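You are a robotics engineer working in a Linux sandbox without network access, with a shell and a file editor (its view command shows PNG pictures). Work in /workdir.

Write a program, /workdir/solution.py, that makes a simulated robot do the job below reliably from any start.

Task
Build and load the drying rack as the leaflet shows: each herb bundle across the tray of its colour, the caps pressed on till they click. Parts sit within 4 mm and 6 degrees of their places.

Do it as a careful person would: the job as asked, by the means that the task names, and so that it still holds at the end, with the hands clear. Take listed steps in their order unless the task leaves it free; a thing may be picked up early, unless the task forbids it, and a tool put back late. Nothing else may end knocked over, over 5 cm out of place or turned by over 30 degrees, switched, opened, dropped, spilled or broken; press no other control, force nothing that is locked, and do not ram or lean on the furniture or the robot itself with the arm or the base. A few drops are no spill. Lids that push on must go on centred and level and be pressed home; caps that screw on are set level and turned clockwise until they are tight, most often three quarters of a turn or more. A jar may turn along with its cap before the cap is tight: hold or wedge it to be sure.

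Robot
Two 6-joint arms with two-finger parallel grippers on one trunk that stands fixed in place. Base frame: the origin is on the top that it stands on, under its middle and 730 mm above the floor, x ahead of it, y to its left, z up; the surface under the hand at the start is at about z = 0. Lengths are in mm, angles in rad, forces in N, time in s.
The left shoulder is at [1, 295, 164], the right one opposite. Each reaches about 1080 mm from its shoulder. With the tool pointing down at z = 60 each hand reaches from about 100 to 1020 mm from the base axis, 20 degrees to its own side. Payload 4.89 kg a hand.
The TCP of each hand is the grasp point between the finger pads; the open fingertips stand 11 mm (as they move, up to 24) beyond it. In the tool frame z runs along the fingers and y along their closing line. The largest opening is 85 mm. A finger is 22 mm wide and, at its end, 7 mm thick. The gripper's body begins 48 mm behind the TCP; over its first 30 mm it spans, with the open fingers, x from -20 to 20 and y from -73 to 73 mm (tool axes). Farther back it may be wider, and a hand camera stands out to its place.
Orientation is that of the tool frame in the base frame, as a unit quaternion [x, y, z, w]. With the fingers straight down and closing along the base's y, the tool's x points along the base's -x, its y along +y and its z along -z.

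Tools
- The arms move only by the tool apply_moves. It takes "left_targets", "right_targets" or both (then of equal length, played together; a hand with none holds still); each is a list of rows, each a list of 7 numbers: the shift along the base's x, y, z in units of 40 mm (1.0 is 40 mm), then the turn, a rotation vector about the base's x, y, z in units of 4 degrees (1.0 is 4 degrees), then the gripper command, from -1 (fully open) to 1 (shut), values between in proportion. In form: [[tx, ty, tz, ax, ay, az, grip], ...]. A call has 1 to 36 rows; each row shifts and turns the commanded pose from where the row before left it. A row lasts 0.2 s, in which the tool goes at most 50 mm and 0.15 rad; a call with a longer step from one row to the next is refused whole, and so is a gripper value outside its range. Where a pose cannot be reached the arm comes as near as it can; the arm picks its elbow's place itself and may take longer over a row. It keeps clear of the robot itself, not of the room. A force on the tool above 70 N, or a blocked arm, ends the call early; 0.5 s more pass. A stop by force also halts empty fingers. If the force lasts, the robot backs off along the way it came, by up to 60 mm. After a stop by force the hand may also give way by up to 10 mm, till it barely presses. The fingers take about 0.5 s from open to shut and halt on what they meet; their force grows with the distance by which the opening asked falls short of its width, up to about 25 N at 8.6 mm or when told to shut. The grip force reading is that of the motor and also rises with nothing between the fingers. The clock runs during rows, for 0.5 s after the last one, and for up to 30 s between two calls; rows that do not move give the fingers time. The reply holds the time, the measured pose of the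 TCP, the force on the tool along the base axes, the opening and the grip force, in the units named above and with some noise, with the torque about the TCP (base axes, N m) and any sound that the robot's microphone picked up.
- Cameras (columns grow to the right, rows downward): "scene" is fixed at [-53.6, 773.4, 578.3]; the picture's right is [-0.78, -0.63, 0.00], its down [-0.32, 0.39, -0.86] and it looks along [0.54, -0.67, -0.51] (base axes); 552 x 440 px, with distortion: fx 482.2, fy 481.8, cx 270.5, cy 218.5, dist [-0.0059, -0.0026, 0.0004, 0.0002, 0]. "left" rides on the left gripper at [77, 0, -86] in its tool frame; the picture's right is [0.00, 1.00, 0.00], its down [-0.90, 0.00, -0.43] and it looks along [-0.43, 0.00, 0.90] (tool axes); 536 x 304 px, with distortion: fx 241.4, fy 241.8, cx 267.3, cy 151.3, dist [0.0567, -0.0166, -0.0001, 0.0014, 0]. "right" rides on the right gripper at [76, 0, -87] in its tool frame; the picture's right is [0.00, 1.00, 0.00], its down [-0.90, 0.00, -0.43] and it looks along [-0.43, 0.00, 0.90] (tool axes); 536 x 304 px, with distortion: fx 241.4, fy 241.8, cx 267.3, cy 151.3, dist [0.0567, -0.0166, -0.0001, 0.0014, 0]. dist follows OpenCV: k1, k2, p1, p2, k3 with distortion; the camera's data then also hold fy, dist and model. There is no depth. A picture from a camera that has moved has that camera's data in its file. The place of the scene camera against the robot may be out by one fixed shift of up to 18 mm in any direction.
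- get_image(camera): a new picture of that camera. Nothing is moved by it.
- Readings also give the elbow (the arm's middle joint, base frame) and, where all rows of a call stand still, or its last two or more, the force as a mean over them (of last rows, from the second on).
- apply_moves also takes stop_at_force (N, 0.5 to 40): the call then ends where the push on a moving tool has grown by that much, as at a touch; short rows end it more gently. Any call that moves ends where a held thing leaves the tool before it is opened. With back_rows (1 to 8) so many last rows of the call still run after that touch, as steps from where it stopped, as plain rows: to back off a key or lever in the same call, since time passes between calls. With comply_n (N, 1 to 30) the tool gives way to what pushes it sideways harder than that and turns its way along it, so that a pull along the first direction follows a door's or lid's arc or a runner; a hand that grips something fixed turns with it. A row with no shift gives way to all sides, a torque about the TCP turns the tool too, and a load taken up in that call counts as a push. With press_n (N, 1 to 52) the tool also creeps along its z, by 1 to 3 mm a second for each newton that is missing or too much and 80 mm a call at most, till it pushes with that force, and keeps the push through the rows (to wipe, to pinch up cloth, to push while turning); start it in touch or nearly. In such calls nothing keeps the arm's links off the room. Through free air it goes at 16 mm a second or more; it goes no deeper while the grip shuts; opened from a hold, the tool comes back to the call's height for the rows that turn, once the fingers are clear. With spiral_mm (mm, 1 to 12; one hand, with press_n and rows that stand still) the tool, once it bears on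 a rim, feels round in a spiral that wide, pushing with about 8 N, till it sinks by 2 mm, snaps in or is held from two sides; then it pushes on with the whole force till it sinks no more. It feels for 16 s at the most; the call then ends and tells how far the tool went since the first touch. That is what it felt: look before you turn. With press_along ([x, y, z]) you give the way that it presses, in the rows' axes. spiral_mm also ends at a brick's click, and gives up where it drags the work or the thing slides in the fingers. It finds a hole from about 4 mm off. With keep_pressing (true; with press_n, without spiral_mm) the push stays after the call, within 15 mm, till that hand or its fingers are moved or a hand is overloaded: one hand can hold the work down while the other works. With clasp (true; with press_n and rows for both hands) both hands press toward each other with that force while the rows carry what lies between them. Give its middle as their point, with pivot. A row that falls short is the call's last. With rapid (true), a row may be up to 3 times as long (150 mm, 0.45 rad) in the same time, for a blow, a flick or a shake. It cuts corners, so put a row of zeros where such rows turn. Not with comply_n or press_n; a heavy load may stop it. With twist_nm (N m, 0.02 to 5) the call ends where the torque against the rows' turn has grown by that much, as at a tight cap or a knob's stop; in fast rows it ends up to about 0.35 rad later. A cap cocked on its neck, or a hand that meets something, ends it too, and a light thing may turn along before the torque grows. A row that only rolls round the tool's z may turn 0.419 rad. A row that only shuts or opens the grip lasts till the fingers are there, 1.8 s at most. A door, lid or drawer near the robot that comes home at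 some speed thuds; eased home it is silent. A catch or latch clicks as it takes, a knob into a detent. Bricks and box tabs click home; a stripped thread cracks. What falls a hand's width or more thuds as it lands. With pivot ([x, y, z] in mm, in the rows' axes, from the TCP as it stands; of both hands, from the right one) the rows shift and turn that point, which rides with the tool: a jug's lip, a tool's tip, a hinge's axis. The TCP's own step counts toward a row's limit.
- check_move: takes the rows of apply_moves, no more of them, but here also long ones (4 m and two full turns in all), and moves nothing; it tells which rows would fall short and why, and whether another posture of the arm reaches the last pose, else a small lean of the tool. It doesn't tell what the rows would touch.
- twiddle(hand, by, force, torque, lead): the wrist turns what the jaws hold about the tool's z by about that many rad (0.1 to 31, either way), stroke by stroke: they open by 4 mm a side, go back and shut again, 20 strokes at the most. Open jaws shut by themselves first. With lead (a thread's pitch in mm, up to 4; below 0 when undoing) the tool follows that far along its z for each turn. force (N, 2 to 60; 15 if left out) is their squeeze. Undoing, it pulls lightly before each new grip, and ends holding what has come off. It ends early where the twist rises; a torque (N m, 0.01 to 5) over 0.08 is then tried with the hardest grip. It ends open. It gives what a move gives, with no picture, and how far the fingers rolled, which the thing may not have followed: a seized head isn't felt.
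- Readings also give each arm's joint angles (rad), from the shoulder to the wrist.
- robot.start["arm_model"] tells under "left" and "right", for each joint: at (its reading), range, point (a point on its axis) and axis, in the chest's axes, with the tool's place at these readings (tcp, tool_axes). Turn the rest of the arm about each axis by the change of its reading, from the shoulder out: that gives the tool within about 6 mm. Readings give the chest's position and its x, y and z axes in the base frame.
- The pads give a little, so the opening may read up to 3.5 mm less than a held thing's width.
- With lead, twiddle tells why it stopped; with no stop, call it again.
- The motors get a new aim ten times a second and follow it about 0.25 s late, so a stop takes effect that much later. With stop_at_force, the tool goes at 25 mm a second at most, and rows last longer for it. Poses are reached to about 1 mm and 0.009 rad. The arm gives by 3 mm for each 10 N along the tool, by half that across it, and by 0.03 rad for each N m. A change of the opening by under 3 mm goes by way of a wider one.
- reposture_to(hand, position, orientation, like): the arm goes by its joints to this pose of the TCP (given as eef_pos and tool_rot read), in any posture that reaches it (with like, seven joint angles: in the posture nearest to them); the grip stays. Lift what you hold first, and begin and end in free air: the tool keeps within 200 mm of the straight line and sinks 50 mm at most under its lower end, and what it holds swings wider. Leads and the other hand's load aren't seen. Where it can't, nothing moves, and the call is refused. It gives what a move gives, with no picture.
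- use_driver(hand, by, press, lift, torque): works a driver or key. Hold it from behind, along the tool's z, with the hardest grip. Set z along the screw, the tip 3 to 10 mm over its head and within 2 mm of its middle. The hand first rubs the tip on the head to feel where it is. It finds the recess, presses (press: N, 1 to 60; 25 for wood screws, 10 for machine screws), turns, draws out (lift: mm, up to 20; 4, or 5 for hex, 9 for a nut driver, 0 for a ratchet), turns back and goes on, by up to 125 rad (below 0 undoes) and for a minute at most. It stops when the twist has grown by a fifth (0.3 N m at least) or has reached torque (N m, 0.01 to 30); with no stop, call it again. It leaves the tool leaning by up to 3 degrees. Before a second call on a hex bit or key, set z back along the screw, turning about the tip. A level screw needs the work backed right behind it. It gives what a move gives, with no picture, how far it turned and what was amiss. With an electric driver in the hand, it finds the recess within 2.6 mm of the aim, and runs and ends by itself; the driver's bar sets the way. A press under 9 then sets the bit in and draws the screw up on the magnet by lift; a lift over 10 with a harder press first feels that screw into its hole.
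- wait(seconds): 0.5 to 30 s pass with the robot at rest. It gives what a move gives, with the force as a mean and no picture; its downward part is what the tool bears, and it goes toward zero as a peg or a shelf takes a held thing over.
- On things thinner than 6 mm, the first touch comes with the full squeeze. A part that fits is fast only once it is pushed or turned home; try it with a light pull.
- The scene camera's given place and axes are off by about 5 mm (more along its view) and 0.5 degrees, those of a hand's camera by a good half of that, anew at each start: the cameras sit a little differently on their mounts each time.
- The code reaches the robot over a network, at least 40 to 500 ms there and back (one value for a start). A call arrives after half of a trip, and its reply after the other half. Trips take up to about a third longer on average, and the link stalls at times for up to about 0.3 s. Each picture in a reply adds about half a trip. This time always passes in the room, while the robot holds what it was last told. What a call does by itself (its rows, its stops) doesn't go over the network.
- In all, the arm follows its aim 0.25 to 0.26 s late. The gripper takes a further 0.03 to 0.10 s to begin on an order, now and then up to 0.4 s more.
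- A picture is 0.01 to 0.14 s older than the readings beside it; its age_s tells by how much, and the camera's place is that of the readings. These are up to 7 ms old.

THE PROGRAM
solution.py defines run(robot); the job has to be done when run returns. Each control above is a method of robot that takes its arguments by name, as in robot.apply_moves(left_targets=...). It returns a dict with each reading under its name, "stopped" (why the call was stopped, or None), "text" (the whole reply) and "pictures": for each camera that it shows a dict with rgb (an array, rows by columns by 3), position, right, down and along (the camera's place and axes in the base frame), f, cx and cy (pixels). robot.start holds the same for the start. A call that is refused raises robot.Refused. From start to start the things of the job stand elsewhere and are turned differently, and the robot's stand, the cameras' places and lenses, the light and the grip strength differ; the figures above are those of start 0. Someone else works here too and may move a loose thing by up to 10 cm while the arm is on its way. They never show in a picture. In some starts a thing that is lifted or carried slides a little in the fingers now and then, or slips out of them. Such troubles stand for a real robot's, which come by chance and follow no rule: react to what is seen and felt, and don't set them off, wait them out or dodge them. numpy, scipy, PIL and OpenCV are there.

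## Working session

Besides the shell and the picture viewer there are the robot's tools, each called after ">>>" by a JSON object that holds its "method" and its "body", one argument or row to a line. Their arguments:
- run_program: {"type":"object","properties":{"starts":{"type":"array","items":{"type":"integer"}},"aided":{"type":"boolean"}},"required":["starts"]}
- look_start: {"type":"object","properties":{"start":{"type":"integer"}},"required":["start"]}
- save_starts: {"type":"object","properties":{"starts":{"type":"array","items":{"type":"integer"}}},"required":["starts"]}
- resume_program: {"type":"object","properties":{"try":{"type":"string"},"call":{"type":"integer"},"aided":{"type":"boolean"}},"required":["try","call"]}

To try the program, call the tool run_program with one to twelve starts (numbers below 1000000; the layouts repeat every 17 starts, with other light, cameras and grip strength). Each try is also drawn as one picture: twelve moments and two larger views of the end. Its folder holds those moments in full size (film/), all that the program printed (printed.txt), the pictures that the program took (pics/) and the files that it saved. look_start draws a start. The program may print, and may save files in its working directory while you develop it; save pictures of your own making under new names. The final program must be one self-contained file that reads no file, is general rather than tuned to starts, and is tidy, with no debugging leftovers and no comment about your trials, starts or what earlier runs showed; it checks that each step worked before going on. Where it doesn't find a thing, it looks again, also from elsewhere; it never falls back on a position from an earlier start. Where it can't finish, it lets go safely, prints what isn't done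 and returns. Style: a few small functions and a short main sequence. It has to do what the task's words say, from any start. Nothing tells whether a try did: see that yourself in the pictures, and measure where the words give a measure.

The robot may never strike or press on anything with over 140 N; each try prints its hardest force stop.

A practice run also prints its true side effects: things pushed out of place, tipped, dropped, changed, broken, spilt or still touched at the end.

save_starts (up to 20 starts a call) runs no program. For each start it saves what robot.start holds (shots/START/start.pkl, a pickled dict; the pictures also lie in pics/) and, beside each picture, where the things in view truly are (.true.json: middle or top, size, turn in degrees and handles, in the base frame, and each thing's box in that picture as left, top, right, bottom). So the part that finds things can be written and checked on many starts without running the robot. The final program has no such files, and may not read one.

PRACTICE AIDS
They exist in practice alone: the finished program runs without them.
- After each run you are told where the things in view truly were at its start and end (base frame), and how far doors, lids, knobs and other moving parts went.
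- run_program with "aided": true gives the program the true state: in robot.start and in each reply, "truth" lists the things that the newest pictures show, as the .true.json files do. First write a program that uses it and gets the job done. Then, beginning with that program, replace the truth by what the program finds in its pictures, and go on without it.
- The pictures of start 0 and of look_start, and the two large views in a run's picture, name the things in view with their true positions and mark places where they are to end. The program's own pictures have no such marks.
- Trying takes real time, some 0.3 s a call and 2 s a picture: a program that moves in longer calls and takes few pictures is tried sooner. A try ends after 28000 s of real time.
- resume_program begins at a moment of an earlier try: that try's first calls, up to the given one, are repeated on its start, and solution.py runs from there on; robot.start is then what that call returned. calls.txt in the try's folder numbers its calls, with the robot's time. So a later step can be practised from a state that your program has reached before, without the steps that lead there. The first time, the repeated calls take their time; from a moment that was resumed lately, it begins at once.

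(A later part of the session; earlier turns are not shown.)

```bash
cd /workdir/dev; cat p6_scene.py
```

```text
# ---------------------------------------------------------------- the scene

class Scene:
    """The arms, and what is known of the things on the table."""

    def __init__(self, robot):
        self.robot, self.arms, self.mirages = robot, [Arm(robot, "right"), Arm(robot, "left")], []
        self.corner, self.leaflet, self.foot = Thing(CORNER), Thing(LEAFLET), Thing(FOOT)
        self.things = [Thing(CAMERA_POLE, np.eye(4)), self.corner, self.leaflet,
                       *map(Thing, [*TRAYS.values(), *BUNDLES.values()]), self.foot,
                       *map(Thing, [RAIL, RAIL, HOLDER, CAP, CAP, CAP, CAP])]

    def the(self, kind):
        """A part of this kind that is still to be built in."""
        for thing in self.besides():
            if thing.kind is kind and not thing.built:
                return thing
        raise Failed(f"the {kind.name} was not found")

    def besides(self, *things):
        return [thing for thing in self.things if thing.pose is not None and thing not in things]

    def built(self):
        return [thing for thing in self.things if thing.built]

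    def lost(self):
        return [thing for thing in self.things if thing.pose is None]

    def on_table(self):
        """The loose parts that lie about, and do not stand in the holder or sit in the rack."""
        return [thing for thing in self.besides(self.foot, *self.built(), *(arm.load for arm in self.arms))
                if thing.kind.loose and (thing.pose[2, 3] < 40 and len(thing.kind.marks) or not thing.upright)]

    def other(self, arm):
        return self.arms[self.arms.index(arm) - 1]

    def forget(self, thing):
        """Gives up a part's place; a dark spot that passed for a cap is left out of the next searches."""
        self.mirages += [copy(thing)] * (thing.kind is CAP)
        thing.lose(doubts=1)

    def table(self):
        x, y = self.corner.pose[:2, 3]
        return (40, x - 8), (y + 8, y + 1192)

    # Getting about and taking pictures

    def travel(self, arm, goal, pace=45):
        space = Space(arm, arm.opening, self.besides(arm.load), self.other(arm), arm.load, arm.grasp)
        for route in islice(space.routes(arm.aim, goal, 2000), 25):
            outline = route[::-(len(route) // 36 + 1)][::-1]
            if "fall short" not in self.robot.check_move(**arm.rows(outline))["text"]:
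                return arm.move([pose for a, b in zip([arm.aim, *route], route) for pose in line(a, b, pace, pace / 4)])
        raise Failed(f"the {arm.side} arm has no free way")

    def park(self, arm):
        if apart(arm.pose, home(arm.sign))[0] > 15:
            self.travel(arm, home(arm.sign))

    def go(self, arm, goal, pace=45):
        self.park(self.other(arm))
        self.travel(arm, goal, pace)

    def ease_up(self, arm):
        """Raises a hand a little if there is room, and no further than to a touch."""
        space, above = Space(arm, arm.opening, self.besides(arm.load), None, arm.load, arm.grasp), raised(arm.aim, 30)
        if space.room(above) > min(space.room(arm.aim) - 3, 0):
            arm.touch(above, 8)

    def picture(self, arm):
        data = self.robot.get_image(camera=arm.side)["pictures"][arm.side]
        return Picture(data, arm, np.vstack([each.balls() for each in self.arms]))

    def view(self, arm, pose):
        arm.grip(85)
        self.go(arm, pose)
        return self.picture(arm)

    def overview(self, arms, swing=0):
        """Pictures from above of each arm's half of the table."""
        stations = ((500, 400, 0), (380, 430, -80), (420, 200, -80), (280, 120, -150))
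        return [picture for arm in arms for x, y, yaw in stations
                for picture in self.look_at((x, y * arm.sign, 0), (yaw + swing) * arm.sign, 450, (0,), [arm])]

    def look_at(self, point, yaw, distance, slants, arms=None, steps=((0, 0),)):
        """Pictures of a point from about that direction, by the first arm that has room; none if there is no room."""
        for arm in arms or self.arms[::-1 if point[1] > 0 else 1]:
            space = Space(arm, 85, self.besides())
            for slant, more, swing in product(slants, (0, 70), (0, -30, 30)):
                poses = [viewpoint(point, distance + more, yaw + swing, slant, step) for step in steps]
                if all(space.room(pose) > 20 for pose in poses):
                    return [self.view(arm, pose) for pose in poses]
        return []

    def look_round(self, point, distance, slants):
        return [picture for yaw in (0, 90, 180, 270) for picture in self.look_at(point, yaw, distance, slants)]

    # Finding things

    def confirm(self, thing, pictures, expected):
        """Refines a thing's pose, and tells whether its edges and colours show it there."""
        kind, others, edges = thing.kind, self.besides(thing), .3
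        if kind in BUNDLES.values():
            trays = [other for other in others if other.kind in TRAYS.values()]
            others = [other for other in others if other not in trays]
            balance(thing, Evidence(pictures, others))
            if thing.pose[2, 3] < 8:
                in_tray = any(tray.distance([thing.middle * (1, 1, .2)]) < 0 for tray in trays)
                thing.pose = frame(*thing.middle[:2], BUNDLE_SEAT[2, 3] * in_tray, heading(thing.pose))
        else:
            edges = fit(thing, pictures, others, reach=12 if expected else 5)
        if not len(kind.marks):
            return edges > .35
        evidence = Evidence(pictures, others)
        (colours,), (seen,) = evidence.score(kind, thing.pose[None])
        if expected:
            return colours + edges > .55 and not evidence.shows_shift(thing)
        return min(colours, seen - .1) > .4 and (kind is not CAP or edges > .55)

    def find(self, thing, pictures):
        """Checks a thing's place, or searches the table for it if that is unknown; tells whether it was found."""
        known, rejected = thing.pose, []
        if known is not None and self.confirm(thing, pictures, True):
            return True
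        while known is None and len(rejected) < 4 and len(thing.kind.marks) and pictures:
            evidence = Evidence(pictures, self.besides(thing) + self.mirages + rejected)
            thing.pose = evidence.search(thing.kind, *self.table())
            if self.confirm(thing, pictures, False):
                return True
            rejected.append(copy(thing))
        thing.pose = known
        return False

    def strange_points(self, centre, size):
        """Points round a place that stand above the table and belong to no known thing, and the pictures of them."""
        steps = ((0, 0), (50, 0), (0, 60), (-50, 0), (0, -60))
        target = np.minimum(centre, (np.inf, np.inf, max(size / 3, centre[2] - 150)))
        groups = [self.look_at(target, yaw, 300 + size / 2, (25, 10), steps=steps) for yaw in (0, 120, 240)]
        points = np.vstack([np.empty((0, 3))] + [surface_points(pictures) for pictures in groups if pictures])
        points = np.unique((points[norm((points - centre)[:, :2], axis=1) < 170 + size / 2] / 3).round() * 3, axis=0)
        return RANDOM.permutation(points[Solids(self.besides()).distance(points) > 7])[:300], sum(groups, [])

    def find_fallen(self, thing):
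        """Finds a part however it lies near where it was last seen: roughly by its bulk, then by its edges."""
        kind, others = thing.kind, self.besides(thing)
        points, pictures = self.strange_points(thing.last_seen, kind.size)
        if len(points) < 15:
            return False
        turn = 450 / kind.size
        lean = 0 if kind is CAP or kind in BUNDLES.values() else turn
        freedoms = np.array([(3, 3, 0, turn, 0, 0), (3, 3, 3, turn, lean, lean)])
        poses, shares, freedoms = map(np.array, zip(*((pose, share, freedom) for rest in kind.rests for freedom in freedoms
                                                      for pose, share in lay_into(kind, points, rest, freedom))))
        colours = np.minimum(Evidence(pictures, others).score(kind, poses)[0], .2 if kind is CAP else 1)
        merits = shares / shares.max() + colours + .1 * (freedoms[:, 2] == 0)
        thing.pose = poses[merits.argmax()]
        pictures = self.look_round(thing.middle, 150 + kind.size / 2, (40, 25, 10)) or pictures
        if kind not in BUNDLES.values():
            trials = [(Thing(kind, pose), merit, freedom) for pose, merit, freedom in zip(poses, merits, freedoms)
                      if merit > merits.max() - .35]
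            ratings = [fit(trial, pictures, others, freedom) + .5 * merit for trial, merit, freedom in trials]
            thing.pose = trials[np.argmax(ratings)][0].pose
        if kind is CAP:
            thing.pose = max(thing.pose, thing.pose @ frame(z=18, pitch=180), key=lambda pose: hollowness(pose, pictures))
        if self.confirm(thing, pictures, True):
            thing.doubts = 0
        else:
            thing.pose = None
        return thing.pose is not None

    def find_again(self, thing, pictures):
        """Searches for a part that was seen before, in some pictures and from all sides of its last place."""
        if (thing.doubts > 1 or not len(thing.kind.marks)) and self.find_fallen(thing):
            return
        if self.find(thing, pictures) or self.find(thing, self.look_round(thing.last_seen, 330, (25, 10))):
            if thing.doubts < 2:
                thing.doubts = 0
                return
            upright = thing.pose
            thing.lose()
            if not self.find_fallen(thing):
                thing.pose = upright

    def find_lost(self, pictures):
        """Searches for all things whose place is unknown, with more pictures from elsewhere if need be."""
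        for swing in (0, 40, -20, 80):
            if swing and self.lost():
                pictures = self.overview(self.arms, swing)
                self.mirages = self.mirages[:0 if swing == 80 else None]
            for thing in self.lost():
                if thing.last_seen is not None:
                    self.find_again(thing, pictures)
                elif self.find(thing, pictures) and thing.kind is HOLDER:
                    self.things += [Thing(kind, thing.pose @ place) for kind, place in STORED]

    def find_furniture(self, pictures):
        x, y, _ = lattice((650, 850), (-850, -450), 0, 6).T
        self.corner.pose = Evidence(pictures, self.besides()).climb(CORNER, frame(x, y), (4, 2, 1), turn=.1)
        x, y, _ = apply(self.corner.pose, lattice((-330, -150), (250, 950), 0, 8)).T
        guesses, evidence = frame(x, y, 0, RANDOM.uniform(-10, 10, len(x))), Evidence(pictures, self.besides(self.leaflet))
        self.leaflet.pose = evidence.climb(LEAFLET, guesses, (12, 7, 4, 2, 1), turn=.3)

    def find_front(self, pictures):
        """Turns the foot's pose so that the face with the label is its front."""
        def brownness(pose):
            def faces(picture):
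                _, y, z = apply(inv(pose), [picture.pose[:3, 3]])[0]
                return -58 - y > .3 * z

            label = apply(pose, lattice((-28, 28), -58, (14, 18), 4))
            votes, seen = Evidence(pictures, self.besides(self.foot)).at(label, COLOURS.index("brown"), faces)
            return np.where(seen, votes, .6).mean()

        self.foot.pose = min((self.foot.pose @ frame(yaw=yaw) for yaw in (0, 180)), key=brownness)

    def survey(self):
        """Finds everything from above, then looks closely all round the foot, which also tunes the cameras."""
        for arm in self.arms:
            arm.lift(380 - arm.pose[2, 3])
        taken = {arm: self.overview([arm]) for arm in self.arms}
        for arm in self.arms:
            arm.mount = calibrate(taken[arm])
        self.find_furniture(sum(taken.values(), []))
        self.find_lost(sum(taken.values(), []))
        for kind in FOOT, HOLDER:
            self.the(kind)
        for arm in self.arms[::-1]:
            for face in self.foot.pose @ frame(0, 0, 16, (0, 90, 180, 270)) @ frame(-50):
                taken[arm] += self.look_at(face[:3, 3], heading(face), 230, (35, 20, 5), [arm])
            arm.mount = calibrate(taken[arm])
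        fit(self.foot, sum(taken.values(), []), self.besides(self.foot))
        self.find_front(sum(taken.values(), []))

    def survey_again(self):
        """Checks where the rack and the loose parts are, and finds those that are elsewhere now."""
        for thing in self.besides(self.foot, *self.built()):
            if thing.doubts > 1:
                thing.lose()
        pictures = self.overview(self.arms)
        for thing in self.lost():
            if thing.doubts > 1:
                self.find_fallen(thing)
        self.find_rack(pictures)
        for thing in self.on_table():
            _, (seen,) = Evidence(pictures, self.besides(thing)).score(thing.kind, thing.pose[None])
            if thing.upright and seen > .6 and not self.find(thing, pictures):
                thing.lose()
        self.find_lost(pictures)

    def move_rack(self, pose):
        shift = pose @ inv(self.foot.pose)
        for thing in {self.foot, *self.built()}:
            thing.pose = shift @ thing.pose

    def measure_rack(self, pictures):
        """Moves all that is built to where pictures show it, and tells whether they do."""
        parts = [(inv(self.foot.pose) @ thing.pose, thing.kind) for thing in dict.fromkeys([self.foot, *self.built()])
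                 if thing.kind not in BUNDLES.values()]
        shape = Kind("rack", [block.moved(place) for place, kind in parts for block in kind.blocks],
                     lines=[moved_edges(edges, place) for place, kind in parts for edges in kind.lines])
        rack = Thing(shape, self.foot.pose)
        seen = fit(rack, pictures, self.besides(self.foot, *self.built()), (2, 2, 0, 2, 0, 0)) > .33
        if seen:
            self.move_rack(rack.pose)
        return seen

    def find_rack(self, pictures):
        """Follows the rack if it has been shifted as a whole."""
        if not self.measure_rack(pictures):
            before = self.foot.pose
            found = Evidence(pictures, self.besides(self.foot, *self.built())).search(FOOT, *self.table())
            self.move_rack(min(found, found @ frame(yaw=180), key=lambda pose: apart(pose, before)[1]))
            if not self.measure_rack(pictures):
                self.move_rack(before)
```

```bash
cd /workdir/dev; cat p7_hand.py
```

```text
# ---------------------------------------------------------------- planning

@dataclass
class Plan:
    """Which arm takes a part by which hold, from where, and the part's last poses on the way to its place."""
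    arm: Arm
    hold: Hold
    start: np.ndarray
    way: np.ndarray


def from_above(pose):
    return np.array([raised(pose, HOVER), pose])


def options(arms, kind, holds, starts, ways, things):
    """Plans for bringing a part from one of some starts along one of some ways, the most comfortable first."""
    space = cache(lambda arm, opening: Space(arm, opening, things))
    starts, ways = np.reshape(starts, (-1, 4, 4)), [way @ frame(yaw=turn) for way in ways for turn in kind.turns]
    ends = np.array([way[-1] for way in ways])

    def tightness(arm, hold, way):
        stops = [*way @ hold.pose, *approach(way[-1] @ hold.pose)[1::-1]]
        if space(arm, hold.opening).room(stops[-3]) < 1 or space(arm, 85).room(stops[-1]) < 1:
            return np.inf
        room = space(arm, hold.opening).room_along(stops)
        return 100 / (2 + min(room, 15)) - 100 / 17 if room >= 1 else np.inf

    def stretch(poses):
        return np.array([abs(norm(poses[:, :2, 3] - SHOULDER[:2] * (1, arm.sign), axis=1) - 400) / 40 for arm in arms])

    costs = (np.array([hold.cost for hold in holds])[:, None, None] - starts[:, :3, 0] @ ends[:, :3, 0].T
             + stretch(starts)[:, None, :, None] + stretch(ends)[:, None, None])
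    taken, placed = set(), set()
    while costs.min(initial=np.inf) < np.inf:
        arm, hold, start, way = np.unravel_index(costs.argmin(), costs.shape)
        if (arm, hold, start) not in taken and (len(starts) == 1 or (arm, hold, way) in placed):
            taken.add((arm, hold, start))
            costs[arm, hold, start] += tightness(arms[arm], holds[hold], from_above(starts[start]))
        elif (arm, hold, way) not in placed:
            placed.add((arm, hold, way))
            costs[arm, hold, :, way] += tightness(arms[arm], holds[hold], ways[way])
        else:
            costs[(arm, hold, start, way) if len(starts) == 1 else np.s_[:, :, start]] = np.inf
            yield Plan(arms[arm], holds[hold], starts[start], ways[way])


def passable(plan, kind, things):
    """Whether the arm has a way to a plan's start, across with the part, and back."""
    arm, tool = plan.arm, plan.hold.pose
    empty, loaded = Space(arm, 85, things), Space(arm, plan.hold.width, things, None, Thing(kind), inv(tool))
    legs = ((loaded, raised(plan.start, HOVER) @ tool, plan.way[0] @ tool),
            (empty, home(arm.sign), approach(plan.start @ tool)[0]), (empty, approach(plan.way[-1] @ tool)[0], home(arm.sign)))
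    return all(next(space.routes(a, b, 120), None) for space, a, b in legs)


def choose(scene, thing, ways, rough=False, ignored=()):
    """The best plan for a part as it lies, or None."""
    things = scene.besides(thing, *ignored)
    plans = islice(options(scene.arms, thing.kind, thing.holds(rough), [thing.pose], ways, things), 8)
    return next((plan for plan in plans if passable(plan, thing.kind, things)), None)


def reachable(scene, thing, things, rough=False):
    return any(options(scene.arms, thing.kind, thing.holds(rough), [thing.pose], [from_above(thing.pose)], things))


def off_base(kind, pose):
    """The shift that takes a part out from under the rim of the nearer arm's base."""
    ways = apply(pose, kind.hull)[:, :2] - SHOULDER[:2] * (1, np.sign(pose[1, 3]))
    return unit(ways.mean(0)) * max(110 - norm(ways, axis=1).min(), 0)


def free_spots(scene, thing, near, avoid=()):
    """Places on the table with room for a thing, the nearest to a point first; a fallen thing may stay lying."""
    (_, far), (right, left) = scene.table()
    x, y, yaw = RANDOM.uniform((150, right + 100, -180), (far - 100, left - 100, 180), (4000, 3)).T
    rests = RANDOM.choice(thing.kind.rests[:1 if thing.upright else None], 4000)
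    solids = Solids([*scene.besides(thing), *avoid])
    for pose in (frame(x, y, 0, yaw) @ rests)[np.argsort(np.hypot(x - near[0], y - near[1]))]:
        if solids.distance(apply(pose, thing.kind.hull)).min() > 20 and not off_base(thing.kind, pose).any():
            yield pose


# ---------------------------------------------------------------- handling

def withdraw(arm):
    """Opens the fingers just enough and takes them away from a part."""
    arm.load = None
    arm.grip(arm.hold.opening)
    above, back, _ = approach(arm.aim)
    arm.move(line(arm.aim, back, 20) + line(back, above, 20))


def close_on(arm, thing, hold):
    _, back, take = approach(thing.pose @ hold.pose)
    arm.hold = hold
    arm.grip(hold.opening)
    arm.settle(back)
    if not arm.touch(take, 5) or apart(arm.pose, take)[0] < 3:
        arm.settle(take)
        arm.grip(0)
        if abs(arm.width - hold.width) < 4:
            arm.load, arm.grasp, arm.origin = thing, inv(hold.pose), thing.pose
            return
    withdraw(arm)
    thing.doubts += 1
    raise Failed(f"the fingers did not get the {thing.kind.name}")


def grasp(scene, thing, plan):
    """Looks at a part from close by, closes the fingers on it, and looks whether they have it at the right spot."""
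    arm = plan.arm
    arm.hold = plan.hold
    if scene.find(thing, [scene.view(arm, approach(thing.pose @ plan.hold.pose)[0])]):
        close_on(arm, thing, plan.hold)
        if not Evidence([scene.picture(arm)], scene.besides(thing)).shows_shift(thing):
            return
        withdraw(arm)
    if thing is not scene.foot:
        scene.forget(thing)
    raise Failed(f"the {thing.kind.name} is not where it was")


def carry(scene, thing, plan, pace=45):
    """Picks a part up and takes it to the start of its way."""
    grasp(scene, thing, plan)
    arm, aside = plan.arm, frame(*off_base(thing.kind, thing.pose))
    arm.origin, low = aside @ thing.pose, raised(arm.aim, 8)
    arm.move([low, *line(low, aside @ low, 8), *line(aside @ low, raised(aside @ arm.aim, HOVER), min(pace, 20))])
    scene.go(arm, plan.way[0] @ plan.hold.pose, pace)


def release(arm, pose):
    """Lets go of a part that has come to rest at a pose."""
    arm.load.pose = pose
    withdraw(arm)


def measure_load(scene, arm, picture):
    """Finds how a part lies in the fingers, which let it slide between them only."""
    fit(arm.load, [picture], scene.besides(arm.load), (2.5, .3, 2.5, .2, 3, .2), arm.pose)
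    arm.grasp = inv(arm.pose) @ arm.load.pose


def bring(arm, pose):
    arm.settle(pose @ inv(arm.grasp))


def push(arm, pose, force):
    """Takes a carried part gently towards a pose; tells whether it met something."""
    return arm.touch(pose @ inv(arm.grasp), force)


def lower(arm, goal):
    """Lowers a carried part until it rests; a firmer push levels one that hangs askew."""
    bring(arm, raised(goal, 30))
    for force in 3, 6, 10:
        push(arm, raised(goal, -2), force)
        if arm.load.pose[2, 3] < goal[2, 3] + 10:
            return
    raise Failed(f"something is under the {arm.load.kind.name}")


def shift(scene, thing, spots):
    """Moves a thing to an easy one among the first of some spots."""
    spots = islice(spots, 300)
    while ways := [from_above(spot) for spot in islice(spots, 6)]:
        if plan := choose(scene, thing, ways, rough=True):
            carry(scene, thing, plan)
            lower(plan.arm, plan.way[-1])
            return release(plan.arm, plan.way[-1])
    raise Failed(f"the {thing.kind.name} cannot be moved aside")


def free_up(scene, thing):
    """Moves a loose neighbour away if that keeps the fingers from a part."""
    neighbours = sorted(scene.on_table(), key=lambda other: norm(other.middle - thing.middle))[:4]
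    for other in neighbours:
        if choose(scene, thing, [from_above(thing.pose)], rough=True, ignored=[other]):
            if other is not thing:
                shift(scene, other, free_spots(scene, other, other.middle, [Thing(HOLDER, frame(*thing.middle[:2]))]))
            return
    scene.forget(thing)
    raise Failed(f"the {thing.kind.name} is out of reach")


def plan_for(scene, thing, ways, suits=lambda spot: True):
    """A plan for a part. If there is none as it lies, the part is first put on a suitable spot."""
    for _ in range(3):
        if suits(thing.pose) and (plan := choose(scene, thing, ways)):
            return plan
        if thing in scene.on_table():
            free_up(scene, thing)
            things, spots = scene.besides(thing), free_spots(scene, thing, (thing.middle + ways[0][0, :3, 3]) / 2)
            plans = options(scene.arms, thing.kind, thing.holds(), list(islice(spots, 500 // len(ways))), ways, things)
            shift(scene, thing, (plan.start for plan in plans if suits(plan.start) and passable(plan, thing.kind, things)))
    thing.doubts += 1
    raise Failed(f"there is no way for the {thing.kind.name}")


def put_back(scene, arm):
    """Returns a part to where it was taken from, or else lowers it where it is."""
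    thing = arm.load
    thing.doubts += 1
    try:
        for _ in range(2):
            scene.ease_up(arm)
        scene.go(arm, raised(arm.origin, HOVER) @ inv(arm.grasp), 14)
        lower(arm, arm.origin)
        release(arm, arm.origin)
    except Failed:
        if arm.load:
            arm.touch(raised(arm.aim, -apply(thing.pose, thing.kind.hull)[:, 2].min()), 3)
            thing.doubts += 1
            withdraw(arm)


def free_hands(scene):
    for arm in scene.arms:
        if arm.load:
            put_back(scene, arm)
        if arm.pose[2, 3] < 300:
            scene.ease_up(arm)
```

```bash
cd /workdir/dev; cat p8_job.py; cat hook.py hook2.py
```

```text
# ---------------------------------------------------------------- the foot

def tray_way(foot, colour):
    """A carried tray's way onto its ledges; it ends short, where the hand that carries it still clears the rack."""
    return foot @ TRAY_SEATS[colour] @ frame(0, (-100, -14, -14), (10, 10, 0))


def pushing_room(arm, hold, foot, colour, things):
    """The room that an arm has to push a tray home from the end of its way."""
    stops = [*approach(tray_way(foot, colour)[-1] @ hold.pose), foot @ TRAY_SEATS[colour] @ frame(0, 2, 1) @ hold.pose]
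    return Space(arm, hold.opening, things).room_along(stops)


def with_frame(scene, foot):
    """What will stand on the table when the trays go in, apart from the loose parts."""
    return ([thing for thing in scene.besides() if not thing.kind.loose or thing.kind is SIGN] + [Thing(FOOT, foot)]
            + [Thing(kind, foot @ seat) for kind in (LADDER, RAIL, CAP) for seat in SEATS[kind]])


def loadable(scene, foot, margin):
    """Whether every tray could be slid into a rack that stands there."""
    things, tray = with_frame(scene, foot), Thing(TRAYS["green"])

    def carries(arm, hold, way):
        return (Space(arm, hold.opening, things, None, tray, inv(hold.pose)).room(way[0] @ hold.pose) > margin
                and Space(arm, hold.opening, things).room_along(way @ hold.pose) > margin)

    return all(any(carries(arm, hold, tray_way(foot, colour)) for arm in scene.arms for hold in tray.kind.holds)
               and any(pushing_room(arm, hold, foot, colour, things) > margin for arm in scene.arms for hold in PUSHING_HOLDS)
               for colour in HERBS)


def turning_plan(scene):
    """How to drag and turn the foot so that its front is free, and which loose parts lie in the way of that."""
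    foot, choices = scene.foot, []
    for x, y, turn in RANDOM.uniform((-130, -130, -190), (70, 130, 190), (1200, 3)):
        way = np.array([foot.pose, *frame(x, y) @ foot.pose @ frame(yaw=np.linspace(0, turn, 13))])
        swept = np.vstack(apply(np.array([*line(*way[:2], 15), *way]), ring(95, 58, [9], 15)))
        in_way = [thing for thing in scene.besides(foot) if thing.distance(swept).min() < 7]
        if all(thing.kind.loose for thing in in_way):
            choices.append((100 * len(in_way) + np.hypot(x, y) + abs(turn) / 4, way, in_way))
    for _, way, in_way in sorted(choices, key=lambda choice: choice[0]):
        if loadable(scene, way[-1], 8) and (plan := choose(scene, foot, [way], ignored=in_way)):
            return plan, in_way
    raise Failed("there is no room to turn the foot")


def place_foot(scene):
    """The foot stays where it is, unless its front has no room for the trays."""
    foot = scene.foot
    if not loadable(scene, foot.pose, 4):
        plan, in_way = turning_plan(scene)
        for thing in in_way:
            shift(scene, thing, free_spots(scene, thing, thing.middle, [Thing(FOOT, pose) for pose in plan.way]))
        grasp(scene, foot, plan)
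        stops, plan.arm.load = [foot.pose, *plan.way[1:]], None
        try:
            plan.arm.move([pose @ plan.hold.pose for a, b in zip(stops, stops[1:]) for pose in line(a, b, 8, 3)])
        finally:
            end = plan.arm.pose @ plan.arm.grasp
            foot.pose = frame(*end[:2, 3], 0, heading(end))
            withdraw(plan.arm)
        if not scene.find(foot, [scene.view(plan.arm, plan.arm.aim)]):
            raise Failed("the foot is not where it should be")
    foot.built = True


def clear_round_rack(scene):
    """Moves parts that the finished rack would put out of reach, as far as the hands get at them now."""
    foot = scene.foot.pose
    rack = with_frame(scene, foot) + [Thing(TRAYS[colour], foot @ TRAY_SEATS[colour]) for colour in HERBS]
    for thing in scene.on_table():
        if not reachable(scene, thing, rack, True) and reachable(scene, thing, scene.besides(thing), True):
            spots = free_spots(scene, thing, thing.middle, [Thing(FOOT, foot @ frame(y=y)) for y in (-90, 70)])
            shift(scene, thing, (spot for spot in spots if reachable(scene, Thing(thing.kind, spot), rack)))


# ---------------------------------------------------------------- ladders, rails, caps and the sign

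def free_seats(scene, kind):
    taken = [thing.pose for thing in scene.built() if thing.kind is kind]
    return [seat for seat in scene.foot.pose @ SEATS[kind] if all(apart(seat, pose)[0] > 10 for pose in taken)]


def lay_flat(scene, rail):
    """A rail that has fallen on its side is leaned over so far that it tips flat when let go."""
    free_up(scene, rail)
    spots = (spot for spot in free_spots(scene, rail, rail.middle) if spot[2, 2] > .99)
    shift(scene, rail, (spot @ lean for spot in spots for lean in (np.eye(4), frame(z=7.7, roll=50))))
    rail.pose = frame(*rail.pose[:2, 3], 0, heading(rail.pose))


def thread(scene, arm, seat):
    """Feels for the opening under a carried part, round its seat in the foot's frame, and lowers the part into it."""
    part, depth = arm.load, DEPTHS[arm.load.kind]
    for count in range(36):
        if count % 6 == 0:
            bring(arm, scene.foot.pose @ raised(seat, depth + 14))
            picture = scene.picture(arm)
            if not scene.measure_rack([picture]) and arm.pose[2, 2] < -.7:
                raise Failed("the rack is not where it was")
            measure_load(scene, arm, picture)
        radius = .5 * np.sqrt(count)
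        goal = (scene.foot.pose @ frame(radius * np.cos(2.4 * count), radius * np.sin(2.4 * count)) @ seat
                @ frame(yaw=min(radius / 3, .5) * np.sin(1.5 * count)))
        bring(arm, raised(goal, part.pose[2, 3] - seat[2, 3]))
        if not push(arm, raised(goal, -10), 3):
            break
        if part.pose[2, 3] < seat[2, 3] + depth / 2 + 1:
            return
        arm.lift(4)
    part.doubts += 1
    raise Failed(f"the {part.kind.name} does not go in")


def clicked(arm):
    return arm.sounds[-1:] in (["snap"], ["click"])


def press(arm, pose, forces):
    """Presses harder and harder, but not after a click."""
    for force in forces:
        if not clicked(arm):
            arm.touch(pose, force)


def press_home(scene, arm, part):
    """Presses on a mounted part with the shut fingertips, which also tells whether it is down on its seat."""
    top = part.pose @ frame(z=TOPS[part.kind] + FINGERTIP, yaw=range(0, 360, 30)) @ DOWN
    arm, tool = max(product([arm, scene.other(arm)], top),
                    key=lambda choice: min(Space(choice[0], 0, scene.besides(part)).room_along(from_above(choice[1])), 5))
    arm.grip(0)
    scene.go(arm, raised(tool, HOVER))
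    arm.settle(raised(tool, 25))
    arm.sounds.clear()
    press(arm, raised(tool, -7), (8, 14, 22) if part.kind is CAP else (6, 10))
    excess = arm.pose[2, 3] - tool[2, 3]
    arm.lift(HOVER)
    if abs(excess) > 3.5 and not clicked(arm):
        part.pose, part.built, part.doubts = raised(part.pose, excess), False, 2
        raise Failed(f"the {part.kind.name} is not on its seat")


def mount(scene, kind):
    """A part goes into or onto the next seat of its kind; a cap is pressed until it clicks."""
    if scene.built() == [scene.foot]:
        place_foot(scene)
    if not (seats := free_seats(scene, kind)):
        return
    part = scene.the(kind)
    if kind is RAIL and not part.upright:
        lay_flat(scene, part)
    plan = plan_for(scene, part, [from_above(seat) for seat in seats[:1 if part.upright else None]])
    arm, seat = plan.arm, inv(scene.foot.pose) @ plan.way[-1]
    carry(scene, part, plan)
    arm.sounds.clear()
    thread(scene, arm, seat)
    press(arm, raised(arm.aim, -12), (6, 10) if kind is CAP else (6,))
    part.built, excess = True, part.pose[2, 3] - seat[2, 3]
    release(arm, scene.foot.pose @ seat)
    if not (clicked(arm) if kind is CAP else abs(excess) < 2):
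        press_home(scene, arm, part)


# ---------------------------------------------------------------- bundles and trays

def look_at_rack(scene, arm, height):
    """Measures the rack from its front, and returns the pictures."""
    for each in arm, scene.other(arm):
        front = apply(scene.foot.pose, [(0, -45, height)])[0]
        pictures = scene.look_at(front, heading(scene.foot.pose) + 90, 230, (50, 35, 20), [each])
        if pictures and scene.measure_rack(pictures):
            return pictures
    raise Failed("the rack is not where it was")


def lay_bundle(scene, tray, bundle):
    """A bundle goes across its tray; the side wall, which it nudges, tells where the middle is."""
    plan = plan_for(scene, bundle, [from_above(tray.pose @ BUNDLE_SEAT)])
    arm, seat = plan.arm, inv(tray.pose) @ plan.way[-1]
    carry(scene, bundle, plan)
    if not scene.find(tray, [scene.picture(arm)]):
        tray.doubts += 1
        raise Failed(f"the {tray.kind.name} is not where it was")
    lower(arm, tray.pose @ seat)
    clear = raised(tray.pose @ seat, max(bundle.pose[2, 3] - seat[2, 3], 0) + 2)
    bring(arm, clear)
    push(arm, clear @ frame(BUNDLE_PLAY + 5), 9)
    clear = clear @ frame((inv(clear) @ bundle.pose)[0, 3] - BUNDLE_PLAY)
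    bring(arm, clear)
    push(arm, raised(clear, -2.5), 3)
    tray.pose = frame(*bundle.middle[:2], seat[2, 3], heading(bundle.pose)) @ inv(seat)
    release(arm, tray.pose @ seat)
    pictures = scene.look_at(bundle.middle, heading(arm.aim) + 180, 220, (0, 15), [arm]) or [scene.view(arm, arm.aim)]
    if not (scene.find(tray, pictures) and scene.find(bundle, pictures)):
        raise Failed(f"the {bundle.kind.name} is not seen in its tray")


def fill_tray(scene, colour):
    """Puts a tray within easy reach if need be and lays its bundle in; returns the plan for carrying the tray."""
    tray, bundle, ways = scene.the(TRAYS[colour]), scene.the(BUNDLES[colour]), [tray_way(scene.foot.pose, colour)]

    def fillable(pose):
        things = [*scene.besides(tray, bundle), Thing(tray.kind, pose)]
        flat = pose[2, 3] < 1 and pose[2, 2] > .9999
        return flat and reachable(scene, Thing(bundle.kind, pose @ BUNDLE_SEAT), things)

    plan_for(scene, tray, ways, fillable)
    for slack in 1.7, 2.2, 3:
        lay_bundle(scene, tray, bundle)
        offset = inv(tray.pose @ BUNDLE_SEAT) @ bundle.pose
        if abs(offset[0, 3]) < 4 and abs(offset[1, 3]) < slack and abs(offset[1, 0]) < .08:
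            return plan_for(scene, tray, ways)
    raise Failed(f"the {bundle.kind.name} does not lie true in its tray")


def slide_in(scene, colour, plan):
    """A filled tray goes by its knob onto its ledges."""
    tray, bundle, arm = scene.the(TRAYS[colour]), scene.the(BUNDLES[colour]), plan.arm
    look_at_rack(scene, arm, TRAY_SEATS[colour][2, 3])
    plan.way = tray_way(scene.foot.pose, colour)
    bundle.lose()
    carry(scene, tray, plan, 14)
    for aside in (0, 1.5, -1.5):
        outside, inside, short = tray_way(scene.foot.pose, colour) @ frame(aside)
        measure_load(scene, arm, scene.picture(arm))
        if apart(arm.grasp, inv(plan.hold.pose))[1] > 10:
            raise Failed(f"the {tray.kind.name} sags in the fingers")
        bring(arm, outside)
        if not push(arm, inside, 2) or apart(tray.pose, inside)[0] < 3:
            push(arm, raised(short, -1), 3)
            bundle.pose = short @ BUNDLE_SEAT
            return release(arm, short)
        bring(arm, outside)
    raise Failed(f"the {tray.kind.name} caught on the rack")


def push_home(scene, tray, bundle, colour):
    """A tray on its ledges is pushed against its stop by a hand that leans away from the rack, and eased back."""
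    foot, things = scene.foot.pose, scene.besides(tray, bundle)
    arms, seat = sorted(scene.arms, key=lambda arm: apart(arm.pose, tray.pose)[0]), foot @ TRAY_SEATS[colour]
    arm, hold = max(product(arms, PUSHING_HOLDS), key=lambda choice: min(pushing_room(*choice, foot, colour, things), 8))
    scene.go(arm, approach(tray.pose @ hold.pose)[0])
    close_on(arm, tray, hold)
    push(arm, seat @ frame(0, 5, 1.5), 5)
    bring(arm, seat @ frame(0, (inv(seat) @ tray.pose)[1, 3] - 3.3))
    bundle.pose = seat @ BUNDLE_SEAT
    release(arm, seat)
    return look_at_rack(scene, arm, seat[2, 3])


def load_tray(scene, colour):
    tray, bundle = scene.the(TRAYS[colour]), scene.the(BUNDLES[colour])
    if tray in scene.on_table():
        slide_in(scene, colour, fill_tray(scene, colour))
    for slack in 2, 2.5, 4:
        pictures = push_home(scene, tray, bundle, colour)
        tray.pose = seat = scene.foot.pose @ TRAY_SEATS[colour]
        fit(tray, pictures, scene.besides(tray, bundle), (2, 2, 0, 1, 0, 0))
        if apart(tray.pose, seat)[0] < slack:
            tray.pose, tray.built, bundle.pose, bundle.built = seat, True, seat @ BUNDLE_SEAT, True
            return
    raise Failed(f"the {tray.kind.name} is not home")


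# ---------------------------------------------------------------- the job

def persist(scene, step, *arguments):
    """Does a step; after trouble the hands are freed, the table is surveyed and other holds are preferred."""
    for attempt in range(8):
        try:
            if attempt and scene.foot.pose is not None:
                free_hands(scene)
                scene.survey_again()
            return step(scene, *arguments)
        except (Failed, scene.robot.Refused) as trouble:
            if attempt == 7:
                raise Failed(trouble) from trouble
            print(f"Trying again: {trouble}")
            for hold in filter(None, (arm.hold for arm in scene.arms)):
                hold.cost += 5


def build(scene):
    persist(scene, Scene.survey)
    persist(scene, place_foot)
    for kind in LADDER, RAIL, CAP:
        persist(scene, clear_round_rack)
        for _ in SEATS[kind]:
            persist(scene, mount, kind)
    for colour in HERBS:
        persist(scene, load_tray, colour)
    persist(scene, mount, SIGN)


def run(robot):
    scene = Scene(robot)
    try:
        build(scene)
        print("The rack is built and loaded.")
    except Failed as trouble:
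        missing = [thing.kind.name for thing in scene.things if thing.kind.loose and not thing.built]
        print(f"Not finished, because {trouble}. Not in place: {', '.join(missing)}.")
    with suppress(Failed, robot.Refused):
        free_hands(scene)
        for arm in scene.arms:
            scene.park(arm)

# ======== development hook
import pickle, time, traceback
np.set_printoptions(precision=1, suppress=True, linewidth=200)
LOG = open('log.txt', 'w')
STATE = {'truth': None, 'calls': 0, 'n': 0, 'clock': 0}
def log(*a):
    print(f"[{STATE['calls']} {STATE['clock']:.0f}s]", *a, file=LOG, flush=True)
def vals(pose):
    return np.r_[pose[:3, 3], Rotation.from_matrix(pose[:3, :3]).as_euler('ZYX', degrees=True)].round(1)
class Spy:
    def __init__(s, robot): s.robot, s.start, s.Refused = robot, robot.start, robot.Refused
    def __getattr__(s, name):
        def call(**kw):
            r = getattr(s.robot, name)(**kw); STATE['calls'] += 1; STATE['clock'] = r.get('clock', STATE['clock'])
            if r.get('truth'): STATE['truth'] = r['truth']
            STATE['reply'] = r
            extra = [l for l in r['text'].split('\n') if not l.startswith(('left_', 'right_', 'clock', 'chest', 'left joints', 'right joints', 'head pan'))]
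            if name == 'apply_moves' and (extra or r['stopped']): (lambda t: t and log('   reply:', t[:300]))(' | '.join(l for l in extra if 'by as much as was asked' not in l and 'so far' not in l))
            if name == 'check_move' and 'fall short' in r['text']: log('   check:', r['text'][:130])
            return r
        return call
def truth_of(thing):
    names = {'foot': 'rack foot', 'cap': 'dowel cap', 'sign': 'drying sign'}
    n = names.get(thing.kind.name, thing.kind.name.replace(' tray', ' drying tray'))
    mid = apply(thing.pose, [thing.kind.extent.mean(1) * (1, 'tray' not in n, 1)])[0]
    c = [u for u in STATE['truth'] or [] if u['name'] == n]
    if not c: return ''
    u = min(c, key=lambda u: norm(mid - u['centre']))
    per = 360 if 'tray' in n else 180
    return f"err {mid - u['centre']} yaw {(heading(thing.pose) - u['yaw'] + per / 2) % per - per / 2:.1f} tilt {np.degrees(np.arccos(min(thing.pose[2, 2], 1))):.0f}/{u['tilt']}"
def overlay(p, things, f=2, others=()):
    im = cv2.resize(p.rgb[..., ::-1], None, fx=f, fy=f, interpolation=cv2.INTER_CUBIC); S = Solids([*things, *others])
    for t in things:
        if t.kind is CORNER: continue
        m, s = edge_points(t, p, S)
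        for a, b in zip(p.project(apply(t.pose, m - s * .2)), p.project(apply(t.pose, m + s * .2))):
            if abs(a).max() < 1000 and abs(b).max() < 1000:
                cv2.line(im, tuple((((a + .5) * f - .5) * 16).astype(int)), tuple((((b + .5) * f - .5) * 16).astype(int)), (255, 255, 0), 1, cv2.LINE_AA, 4)
    return im
def dump(name, scene, p, things=None):
    STATE['n'] += 1; name = f"d{STATE['n']:03d}_{name}"
    cv2.imwrite(name + '.jpg', overlay(p, things or scene.besides(), others=scene.besides()), [1, 88])
    pickle.dump(dict(rgb=p.rgb, given=p.given, focus=p.focus, centre=p.centre, dist=p.dist, robot=p.robot > 0, tool=p.tool, mount=p.arm.mount, side=p.arm.side,
        things=[(t.kind.name, t.pose, t.built) for t in scene.things], truth=STATE['truth']), open(name + '.pkl', 'wb'))
    return name
def save_state(scene, name):
    import base64, zlib
    d = dict(things=[(t.kind.name, t.pose, t.built, t.last_seen, t.doubts) for t in scene.things], mounts=[a.mount for a in scene.arms], openings=[a.opening for a in scene.arms], aims=[a.aim for a in scene.arms],
             loads=[(scene.things.index(a.load), a.grasp) if a.load else None for a in scene.arms], calls=STATE['calls'])
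    open(f"state_{name}.txt", 'w').write(repr(base64.b64encode(zlib.compress(pickle.dumps(d)))))
    log('STATE', name)
def load_state(scene, text):
    import base64, zlib
    d = pickle.loads(zlib.decompress(base64.b64decode(text)))
    kinds = {k.name: k for k in [CAMERA_POLE, CORNER, LEAFLET, FOOT, RAIL, HOLDER, CAP, LADDER, SIGN, *TRAYS.values(), *BUNDLES.values()]}
    scene.things = [Thing(kinds[n], *r) for n, *r in d['things']]
    scene.corner, scene.leaflet = scene.things[1:3]; scene.foot = next(t for t in scene.things if t.kind is FOOT)
    for a, m, o, aim, l in zip(scene.arms, d['mounts'], d['openings'], d['aims'], d['loads']):
        a.mount, a.opening, a.aim = m, o, aim
        if l: a.load, a.grasp = scene.things[l[0]], l[1]
    STATE['calls'] = d['calls']
SC = {}
def wrap(owner, name, after=None, before=None):
    get = (lambda: globals()[name]) if owner is None else (lambda: getattr(owner, name))
    inner = get()
    def outer(*a, **k):
        pre = before(*a, **k) if before else None
        r = inner(*a, **k)
        if after:
            try: after(r, pre, *a, **k)
            except Exception: log('HOOKERR', traceback.format_exc()[-300:])
        return r
    if owner is None: globals()[name] = outer
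    else: setattr(owner, name, outer)
def _find(r, pre, scene, thing, pictures):
    sc = ''
    if thing.pose is not None and len(thing.kind.marks): sc = np.round(Evidence(pictures, scene.besides(thing)).score(thing.kind, thing.pose[None]), 2).ravel().tolist()
    if len(pictures) == 1 or pre is None or not r:
        log('  find', thing.kind.name, len(pictures), 'OK' if r else 'NO', sc, round(STATE.get('agree', 0), 2), '' if thing.pose is None else f'{vals(thing.pose)[:4]} {truth_of(thing)}', dump('find', scene, pictures[0]) if len(pictures) == 1 else '')
wrap(Scene, 'find', _find, lambda scene, thing, pictures: thing.pose)
wrap(None, 'fit', lambda r, *a, **k: STATE.update(agree=r))
wrap(Scene, 'measure_rack', lambda r, pre, scene, p: log('  rack', round(STATE['agree'], 2), vals(inv(pre) @ scene.foot.pose)[[0, 1, 3]], truth_of(scene.foot), '' if p[0].arm.load else dump('rack', scene, p[0])), lambda scene, p: scene.foot.pose)
wrap(None, 'measure_load', lambda r, pre, scene, arm, p: log('  load', round(STATE['agree'], 2), vals(inv(pre) @ arm.load.pose), truth_of(arm.load), 'w', arm.width, dump('load', scene, p)), lambda scene, arm, p: arm.load.pose)
wrap(None, 'close_on', lambda r, pre, arm, t, hold: log('  grasp', t.kind.name, arm.side, vals(hold.pose), 'w', arm.width))
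def _fallen(r, pre, scene, t):
    log('  FALLEN', t.kind.name, r, '' if t.pose is None else f"{vals(t.pose)} {truth_of(t)} agree {STATE['agree']:.2f}", [(u['name'], u['centre'], u['tilt']) for u in STATE['truth'] or [] if u['tilt'] > 4 and 'leaflet' not in u['name']])
    for p in STATE.pop('round', []): dump('fallen', scene, p)
wrap(Scene, 'find_fallen', _fallen)
wrap(Scene, 'look_round', lambda r, *a: STATE.update(round=r))
wrap(None, 'press_home', lambda r, pre, scene, arm, part: log('  pressed', part.kind.name, arm.sounds))
def _touch(r, pre, arm, pose, force):
    if arm.load: log('  touch', force, r, vals(inv(SC['s'].foot.pose) @ arm.load.pose) if SC['s'].foot.pose is not None else '', arm.force, arm.width)
    elif r: log('  touch0', force, r, (arm.pose - pose)[:3, 3], arm.force, arm.width)
wrap(Arm, 'touch', _touch)
wrap(Scene, '__init__', lambda r, pre, scene, robot: SC.update(s=scene))
def _survey(r, pre, scene):
    log('survey', [vals(a.mount) for a in scene.arms], vals(scene.foot.pose), truth_of(scene.foot))
wrap(Scene, 'survey', _survey)
def _step(scene, step, *a):
    name = '_'.join([step.__name__] + [x if isinstance(x, str) else x.name.replace(' ', '') for x in a if not isinstance(x, np.ndarray)])
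    save_state(scene, f"{STATE['calls']}_{name}")
wrap(None, 'persist', None, _step)
_print = print
def print(*a, **k):
    if 'file' not in k: log('PRINT', *a)
    _print(*a, **k)
_run = run
def run(robot):
    t0 = time.time()
    try: _run(Spy(robot))
    except Exception: log(traceback.format_exc()); _print('CRASH')
    log('real time', time.time() - t0)
```

```bash
cd /workdir/dev; cat hook2.py; cat replan.py dumps.py ends.py det.sh t_detect.py mkres.sh build.sh; ls ../runs/023_start43 | head -20; ls ../runs/023_start43 | wc -l
```

```text
SC = {}
def wrap(owner, name, after=None, before=None):
    get = (lambda: globals()[name]) if owner is None else (lambda: getattr(owner, name))
    inner = get()
    def outer(*a, **k):
        pre = before(*a, **k) if before else None
        r = inner(*a, **k)
        if after:
            try: after(r, pre, *a, **k)
            except Exception: log('HOOKERR', traceback.format_exc()[-300:])
        return r
    if owner is None: globals()[name] = outer
    else: setattr(owner, name, outer)
def _find(r, pre, scene, thing, pictures):
    sc = ''
    if thing.pose is not None and len(thing.kind.marks): sc = np.round(Evidence(pictures, scene.besides(thing)).score(thing.kind, thing.pose[None]), 2).ravel().tolist()
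    if len(pictures) == 1 or pre is None or not r:
        log('  find', thing.kind.name, len(pictures), 'OK' if r else 'NO', sc, round(STATE.get('agree', 0), 2), '' if thing.pose is None else f'{vals(thing.pose)[:4]} {truth_of(thing)}', dump('find', scene, pictures[0]) if len(pictures) == 1 else '')
wrap(Scene, 'find', _find, lambda scene, thing, pictures: thing.pose)
wrap(None, 'fit', lambda r, *a, **k: STATE.update(agree=r))
wrap(Scene, 'measure_rack', lambda r, pre, scene, p: log('  rack', round(STATE['agree'], 2), vals(inv(pre) @ scene.foot.pose)[[0, 1, 3]], truth_of(scene.foot), '' if p[0].arm.load else dump('rack', scene, p[0])), lambda scene, p: scene.foot.pose)
wrap(None, 'measure_load', lambda r, pre, scene, arm, p: log('  load', round(STATE['agree'], 2), vals(inv(pre) @ arm.load.pose), truth_of(arm.load), 'w', arm.width, dump('load', scene, p)), lambda scene, arm, p: arm.load.pose)
wrap(None, 'close_on', lambda r, pre, arm, t, hold: log('  grasp', t.kind.name, arm.side, vals(hold.pose), 'w', arm.width))
def _fallen(r, pre, scene, t):
    log('  FALLEN', t.kind.name, r, '' if t.pose is None else f"{vals(t.pose)} {truth_of(t)} agree {STATE['agree']:.2f}", [(u['name'], u['centre'], u['tilt']) for u in STATE['truth'] or [] if u['tilt'] > 4 and 'leaflet' not in u['name']])
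    for p in STATE.pop('round', []): dump('fallen', scene, p)
wrap(Scene, 'find_fallen', _fallen)
wrap(Scene, 'look_round', lambda r, *a: STATE.update(round=r))
wrap(None, 'press_home', lambda r, pre, scene, arm, part: log('  pressed', part.kind.name, arm.sounds))
def _touch(r, pre, arm, pose, force):
    if arm.load: log('  touch', force, r, vals(inv(SC['s'].foot.pose) @ arm.load.pose) if SC['s'].foot.pose is not None else '', arm.force, arm.width)
    elif r: log('  touch0', force, r, (arm.pose - pose)[:3, 3], arm.force, arm.width)
wrap(Arm, 'touch', _touch)
wrap(Scene, '__init__', lambda r, pre, scene, robot: SC.update(s=scene))
def _survey(r, pre, scene):
    log('survey', [vals(a.mount) for a in scene.arms], vals(scene.foot.pose), truth_of(scene.foot))
wrap(Scene, 'survey', _survey)
def _step(scene, step, *a):
    name = '_'.join([step.__name__] + [x if isinstance(x, str) else x.name.replace(' ', '') for x in a if not isinstance(x, np.ndarray)])
    save_state(scene, f"{STATE['calls']}_{name}")
wrap(None, 'persist', None, _step)
_print = print
def print(*a, **k):
    if 'file' not in k: log('PRINT', *a)
    _print(*a, **k)
_run = run
def run(robot):
    t0 = time.time()
    try: _run(Spy(robot))
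    except Exception: log(traceback.format_exc()); _print('CRASH')
    log('real time', time.time() - t0)
"""load a saved state offline with a fake robot"""
import sys,base64,zlib
sys.argv=sys.argv[:1]; __name__='x'
exec(open('/workdir/dev/offplan.py').read())
def state(f):
    sc=make(0); d=pickle.loads(zlib.decompress(base64.b64decode(eval(open(f).read()))))
    sc.things=[Thing(kinds[n],*r) for n,*r in d['things']]; sc.corner,sc.leaflet=sc.things[1:3]; sc.foot=next(t for t in sc.things if t.kind is FOOT)
    for a,m,o,aim in zip(sc.arms,d['mounts'],d['openings'],d['aims']): a.mount,a.opening,a.aim,a.pose,a.width=m,o,aim,aim,o
    class Rb:
        Refused=KeyboardInterrupt
        def check_move(s,**k): return {'text':''}
    sc.robot=Rb(); return sc
def vals(pose): return np.r_[pose[:3,3],Rotation.from_matrix(pose[:3,:3]).as_euler('ZYX',degrees=True)].round(0)
import pickle,glob,sys,time,types
sys.path.insert(0,'/workdir/dev')
exec(open('/workdir/dev/off.py').read())
np.set_printoptions(precision=1,suppress=True,linewidth=200)
KINDS={k.name:k for k in [CAMERA_POLE,CORNER,LEAFLET,FOOT,RAIL,HOLDER,CAP,LADDER,SIGN,*TRAYS.values(),*BUNDLES.values()]}
def load(f):
    d=pickle.load(open(f,'rb')); arm=types.SimpleNamespace(mount=d['mount'],side=d['side'],pose=d['tool'])
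    g=d['given']; data=dict(rgb=d['rgb'],position=g[:3,3],right=g[:3,0],down=g[:3,1],along=g[:3,2],f=d['focus'][0],fy=d['focus'][1],cx=d['centre'][0],cy=d['centre'][1],dist=d['dist'])
    class Pic(Picture):
        def relative_tones(s):
            s.robot=np.where(d['robot'],np.inf,-np.inf).astype(np.float32); return super().relative_tones()
    p=Pic(data,arm,np.zeros((0,4)))
    return p,[Thing(KINDS[n],q,b) for n,q,b in d['things'] if q is not None],d['truth']
def true_pose(kind,T,near=None):
    n=NAME.get(kind.name,kind.name.replace(' tray',' drying tray')); c=[u for u in T if u['name']==n]
    if not c: return None
    u=c[0] if near is None else min(c,key=lambda u:norm(near[:3,3]-u['centre']))
    return frame(*u['centre'],u['yaw'])@frame(0,0,-kind.extent[2].mean())
def ortho(p,pose,z,xs=65,ys=30,s=3):
    X,Y=np.meshgrid(np.arange(-xs,xs,1/s),np.arange(ys,-ys,-1/s)); u=np.float32(p.project(apply(pose,np.c_[X.ravel(),Y.ravel(),X.ravel()*0+z]))).reshape(*X.shape,2)
    return cv2.remap(np.ascontiguousarray(p.rgb[...,::-1]),u,None,cv2.INTER_CUBIC),u
"""offsets of the parts from their places, from the last truth seen in the dumps of each run"""
import sys,glob,pickle,numpy as np,os
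from scipy.spatial.transform import Rotation as R
for run in sys.argv[1:]:
    fs=sorted(glob.glob(run+'/d*.pkl')); last={}
    if not fs: continue
    for f in fs[-14:]:
        T=pickle.load(open(f,'rb'))['truth'] or []
        foot=[u for u in T if u['name']=='rack foot']
        if not foot: continue
        c=np.array(foot[0]['centre']); Rm=R.from_euler('z',foot[0]['yaw'],degrees=True).as_matrix()
        for u in T:
            if 'tray' in u['name'] or 'bundle' in u['name']:
                o=(np.array(u['centre'])-c)@Rm
                if u['centre'][2]>40 and np.hypot(*o[:2])<40: last[u['name']]=(o[0],o[1]+(17 if 'tray' in u['name'] else 6),(u['yaw']-foot[0]['yaw']+90)%180-90)
    print(os.path.basename(run),' '.join(f"{n[:3]}({v[0]:.1f},{v[1]:.1f},{v[2]:.0f})" for n,v in last.items()))
(python3 t_detect.py 0 1 2 3 4 5 6 7 8 > /tmp/o1 2>&1 & python3 t_detect.py 9 10 11 12 13 14 15 16 > /tmp/o2 2>&1; wait); cat /tmp/o1 /tmp/o2
exec(open('/workdir/dev/off.py').read())
for f in ('p5_move','p6_scene'): exec(open(f'/workdir/dev/{f}.py').read())
_fit=fit; AG=[0]
def fit(*a,**k): AG[0]=_fit(*a,**k); return AG[0]
for k in [int(a) for a in sys.argv[1:]]:
    t0=time.time(); P=survey(k); T=truth(k); out=[]
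    for ps in (P[:4],P[4:]): ps[0].arm.mount=calibrate(ps)
    class R: start=pickle.load(open(f'/workdir/shots/{k}/start.pkl','rb'))
    sc=Scene(R); sc.find_furniture(P); sc.things.append(Thing(CAP))
    for t in [t for t in sc.things if t.pose is None]:
        ok=sc.find(t,P)
        if not ok: out.append(f'{t.kind.name[:3]} NO/{AG[0]*10:.0f}'); continue
        (s,),_=Evidence(P,sc.besides(t)).score(t.kind,t.pose[None]); e=err(t,T)
        if t.kind is CAP or norm(e)>3.5 or s<.6 or (AG[0]<.55 and not t.kind.tint): out.append(f"{t.kind.name[:3]} {s*10:.0f}/{AG[0]*10:.0f}"+('?' if e is None else f"({norm(e[:2]):.0f},{abs(e[2]):.0f})"))
        if t.kind is HOLDER: sc.things+=[Thing(kk,t.pose@pl) for kk,pl in STORED]
    pickle.dump([(t.kind.name,t.pose) for t in sc.besides()],open(f'/tmp/det{k}.pkl','wb'))
    print(k,f'{time.time()-t0:.0f}s',' '.join(out),flush=True)
#!/bin/bash
# usage: mkres.sh statefile expfile
cd /workdir/dev; (echo "SAVED = $(cat $1)"; cat $2) > /tmp/res.py
cat >> /tmp/res.py <<'PY'
def _run(robot):
    scene = Scene(robot); load_state(scene, SAVED); experiment(scene)
PY
./build.sh hook.py hook2.py /tmp/res.py
#!/bin/bash
cd /workdir/dev
cat p[1-9]_*.py "$@" > ../solution.py
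python3 -m py_compile ../solution.py && wc -l ../solution.py
calls.txt
d001_find.jpg
d001_find.pkl
d002_load.jpg
d002_load.pkl
d003_find.jpg
d003_find.pkl
d004_load.jpg
d004_load.pkl
d005_find.jpg
d005_find.pkl
d006_load.jpg
d006_load.pkl
d007_find.jpg
d007_find.pkl
d008_load.jpg
d008_load.pkl
d009_find.jpg
d009_find.pkl
d010_load.jpg
57
```

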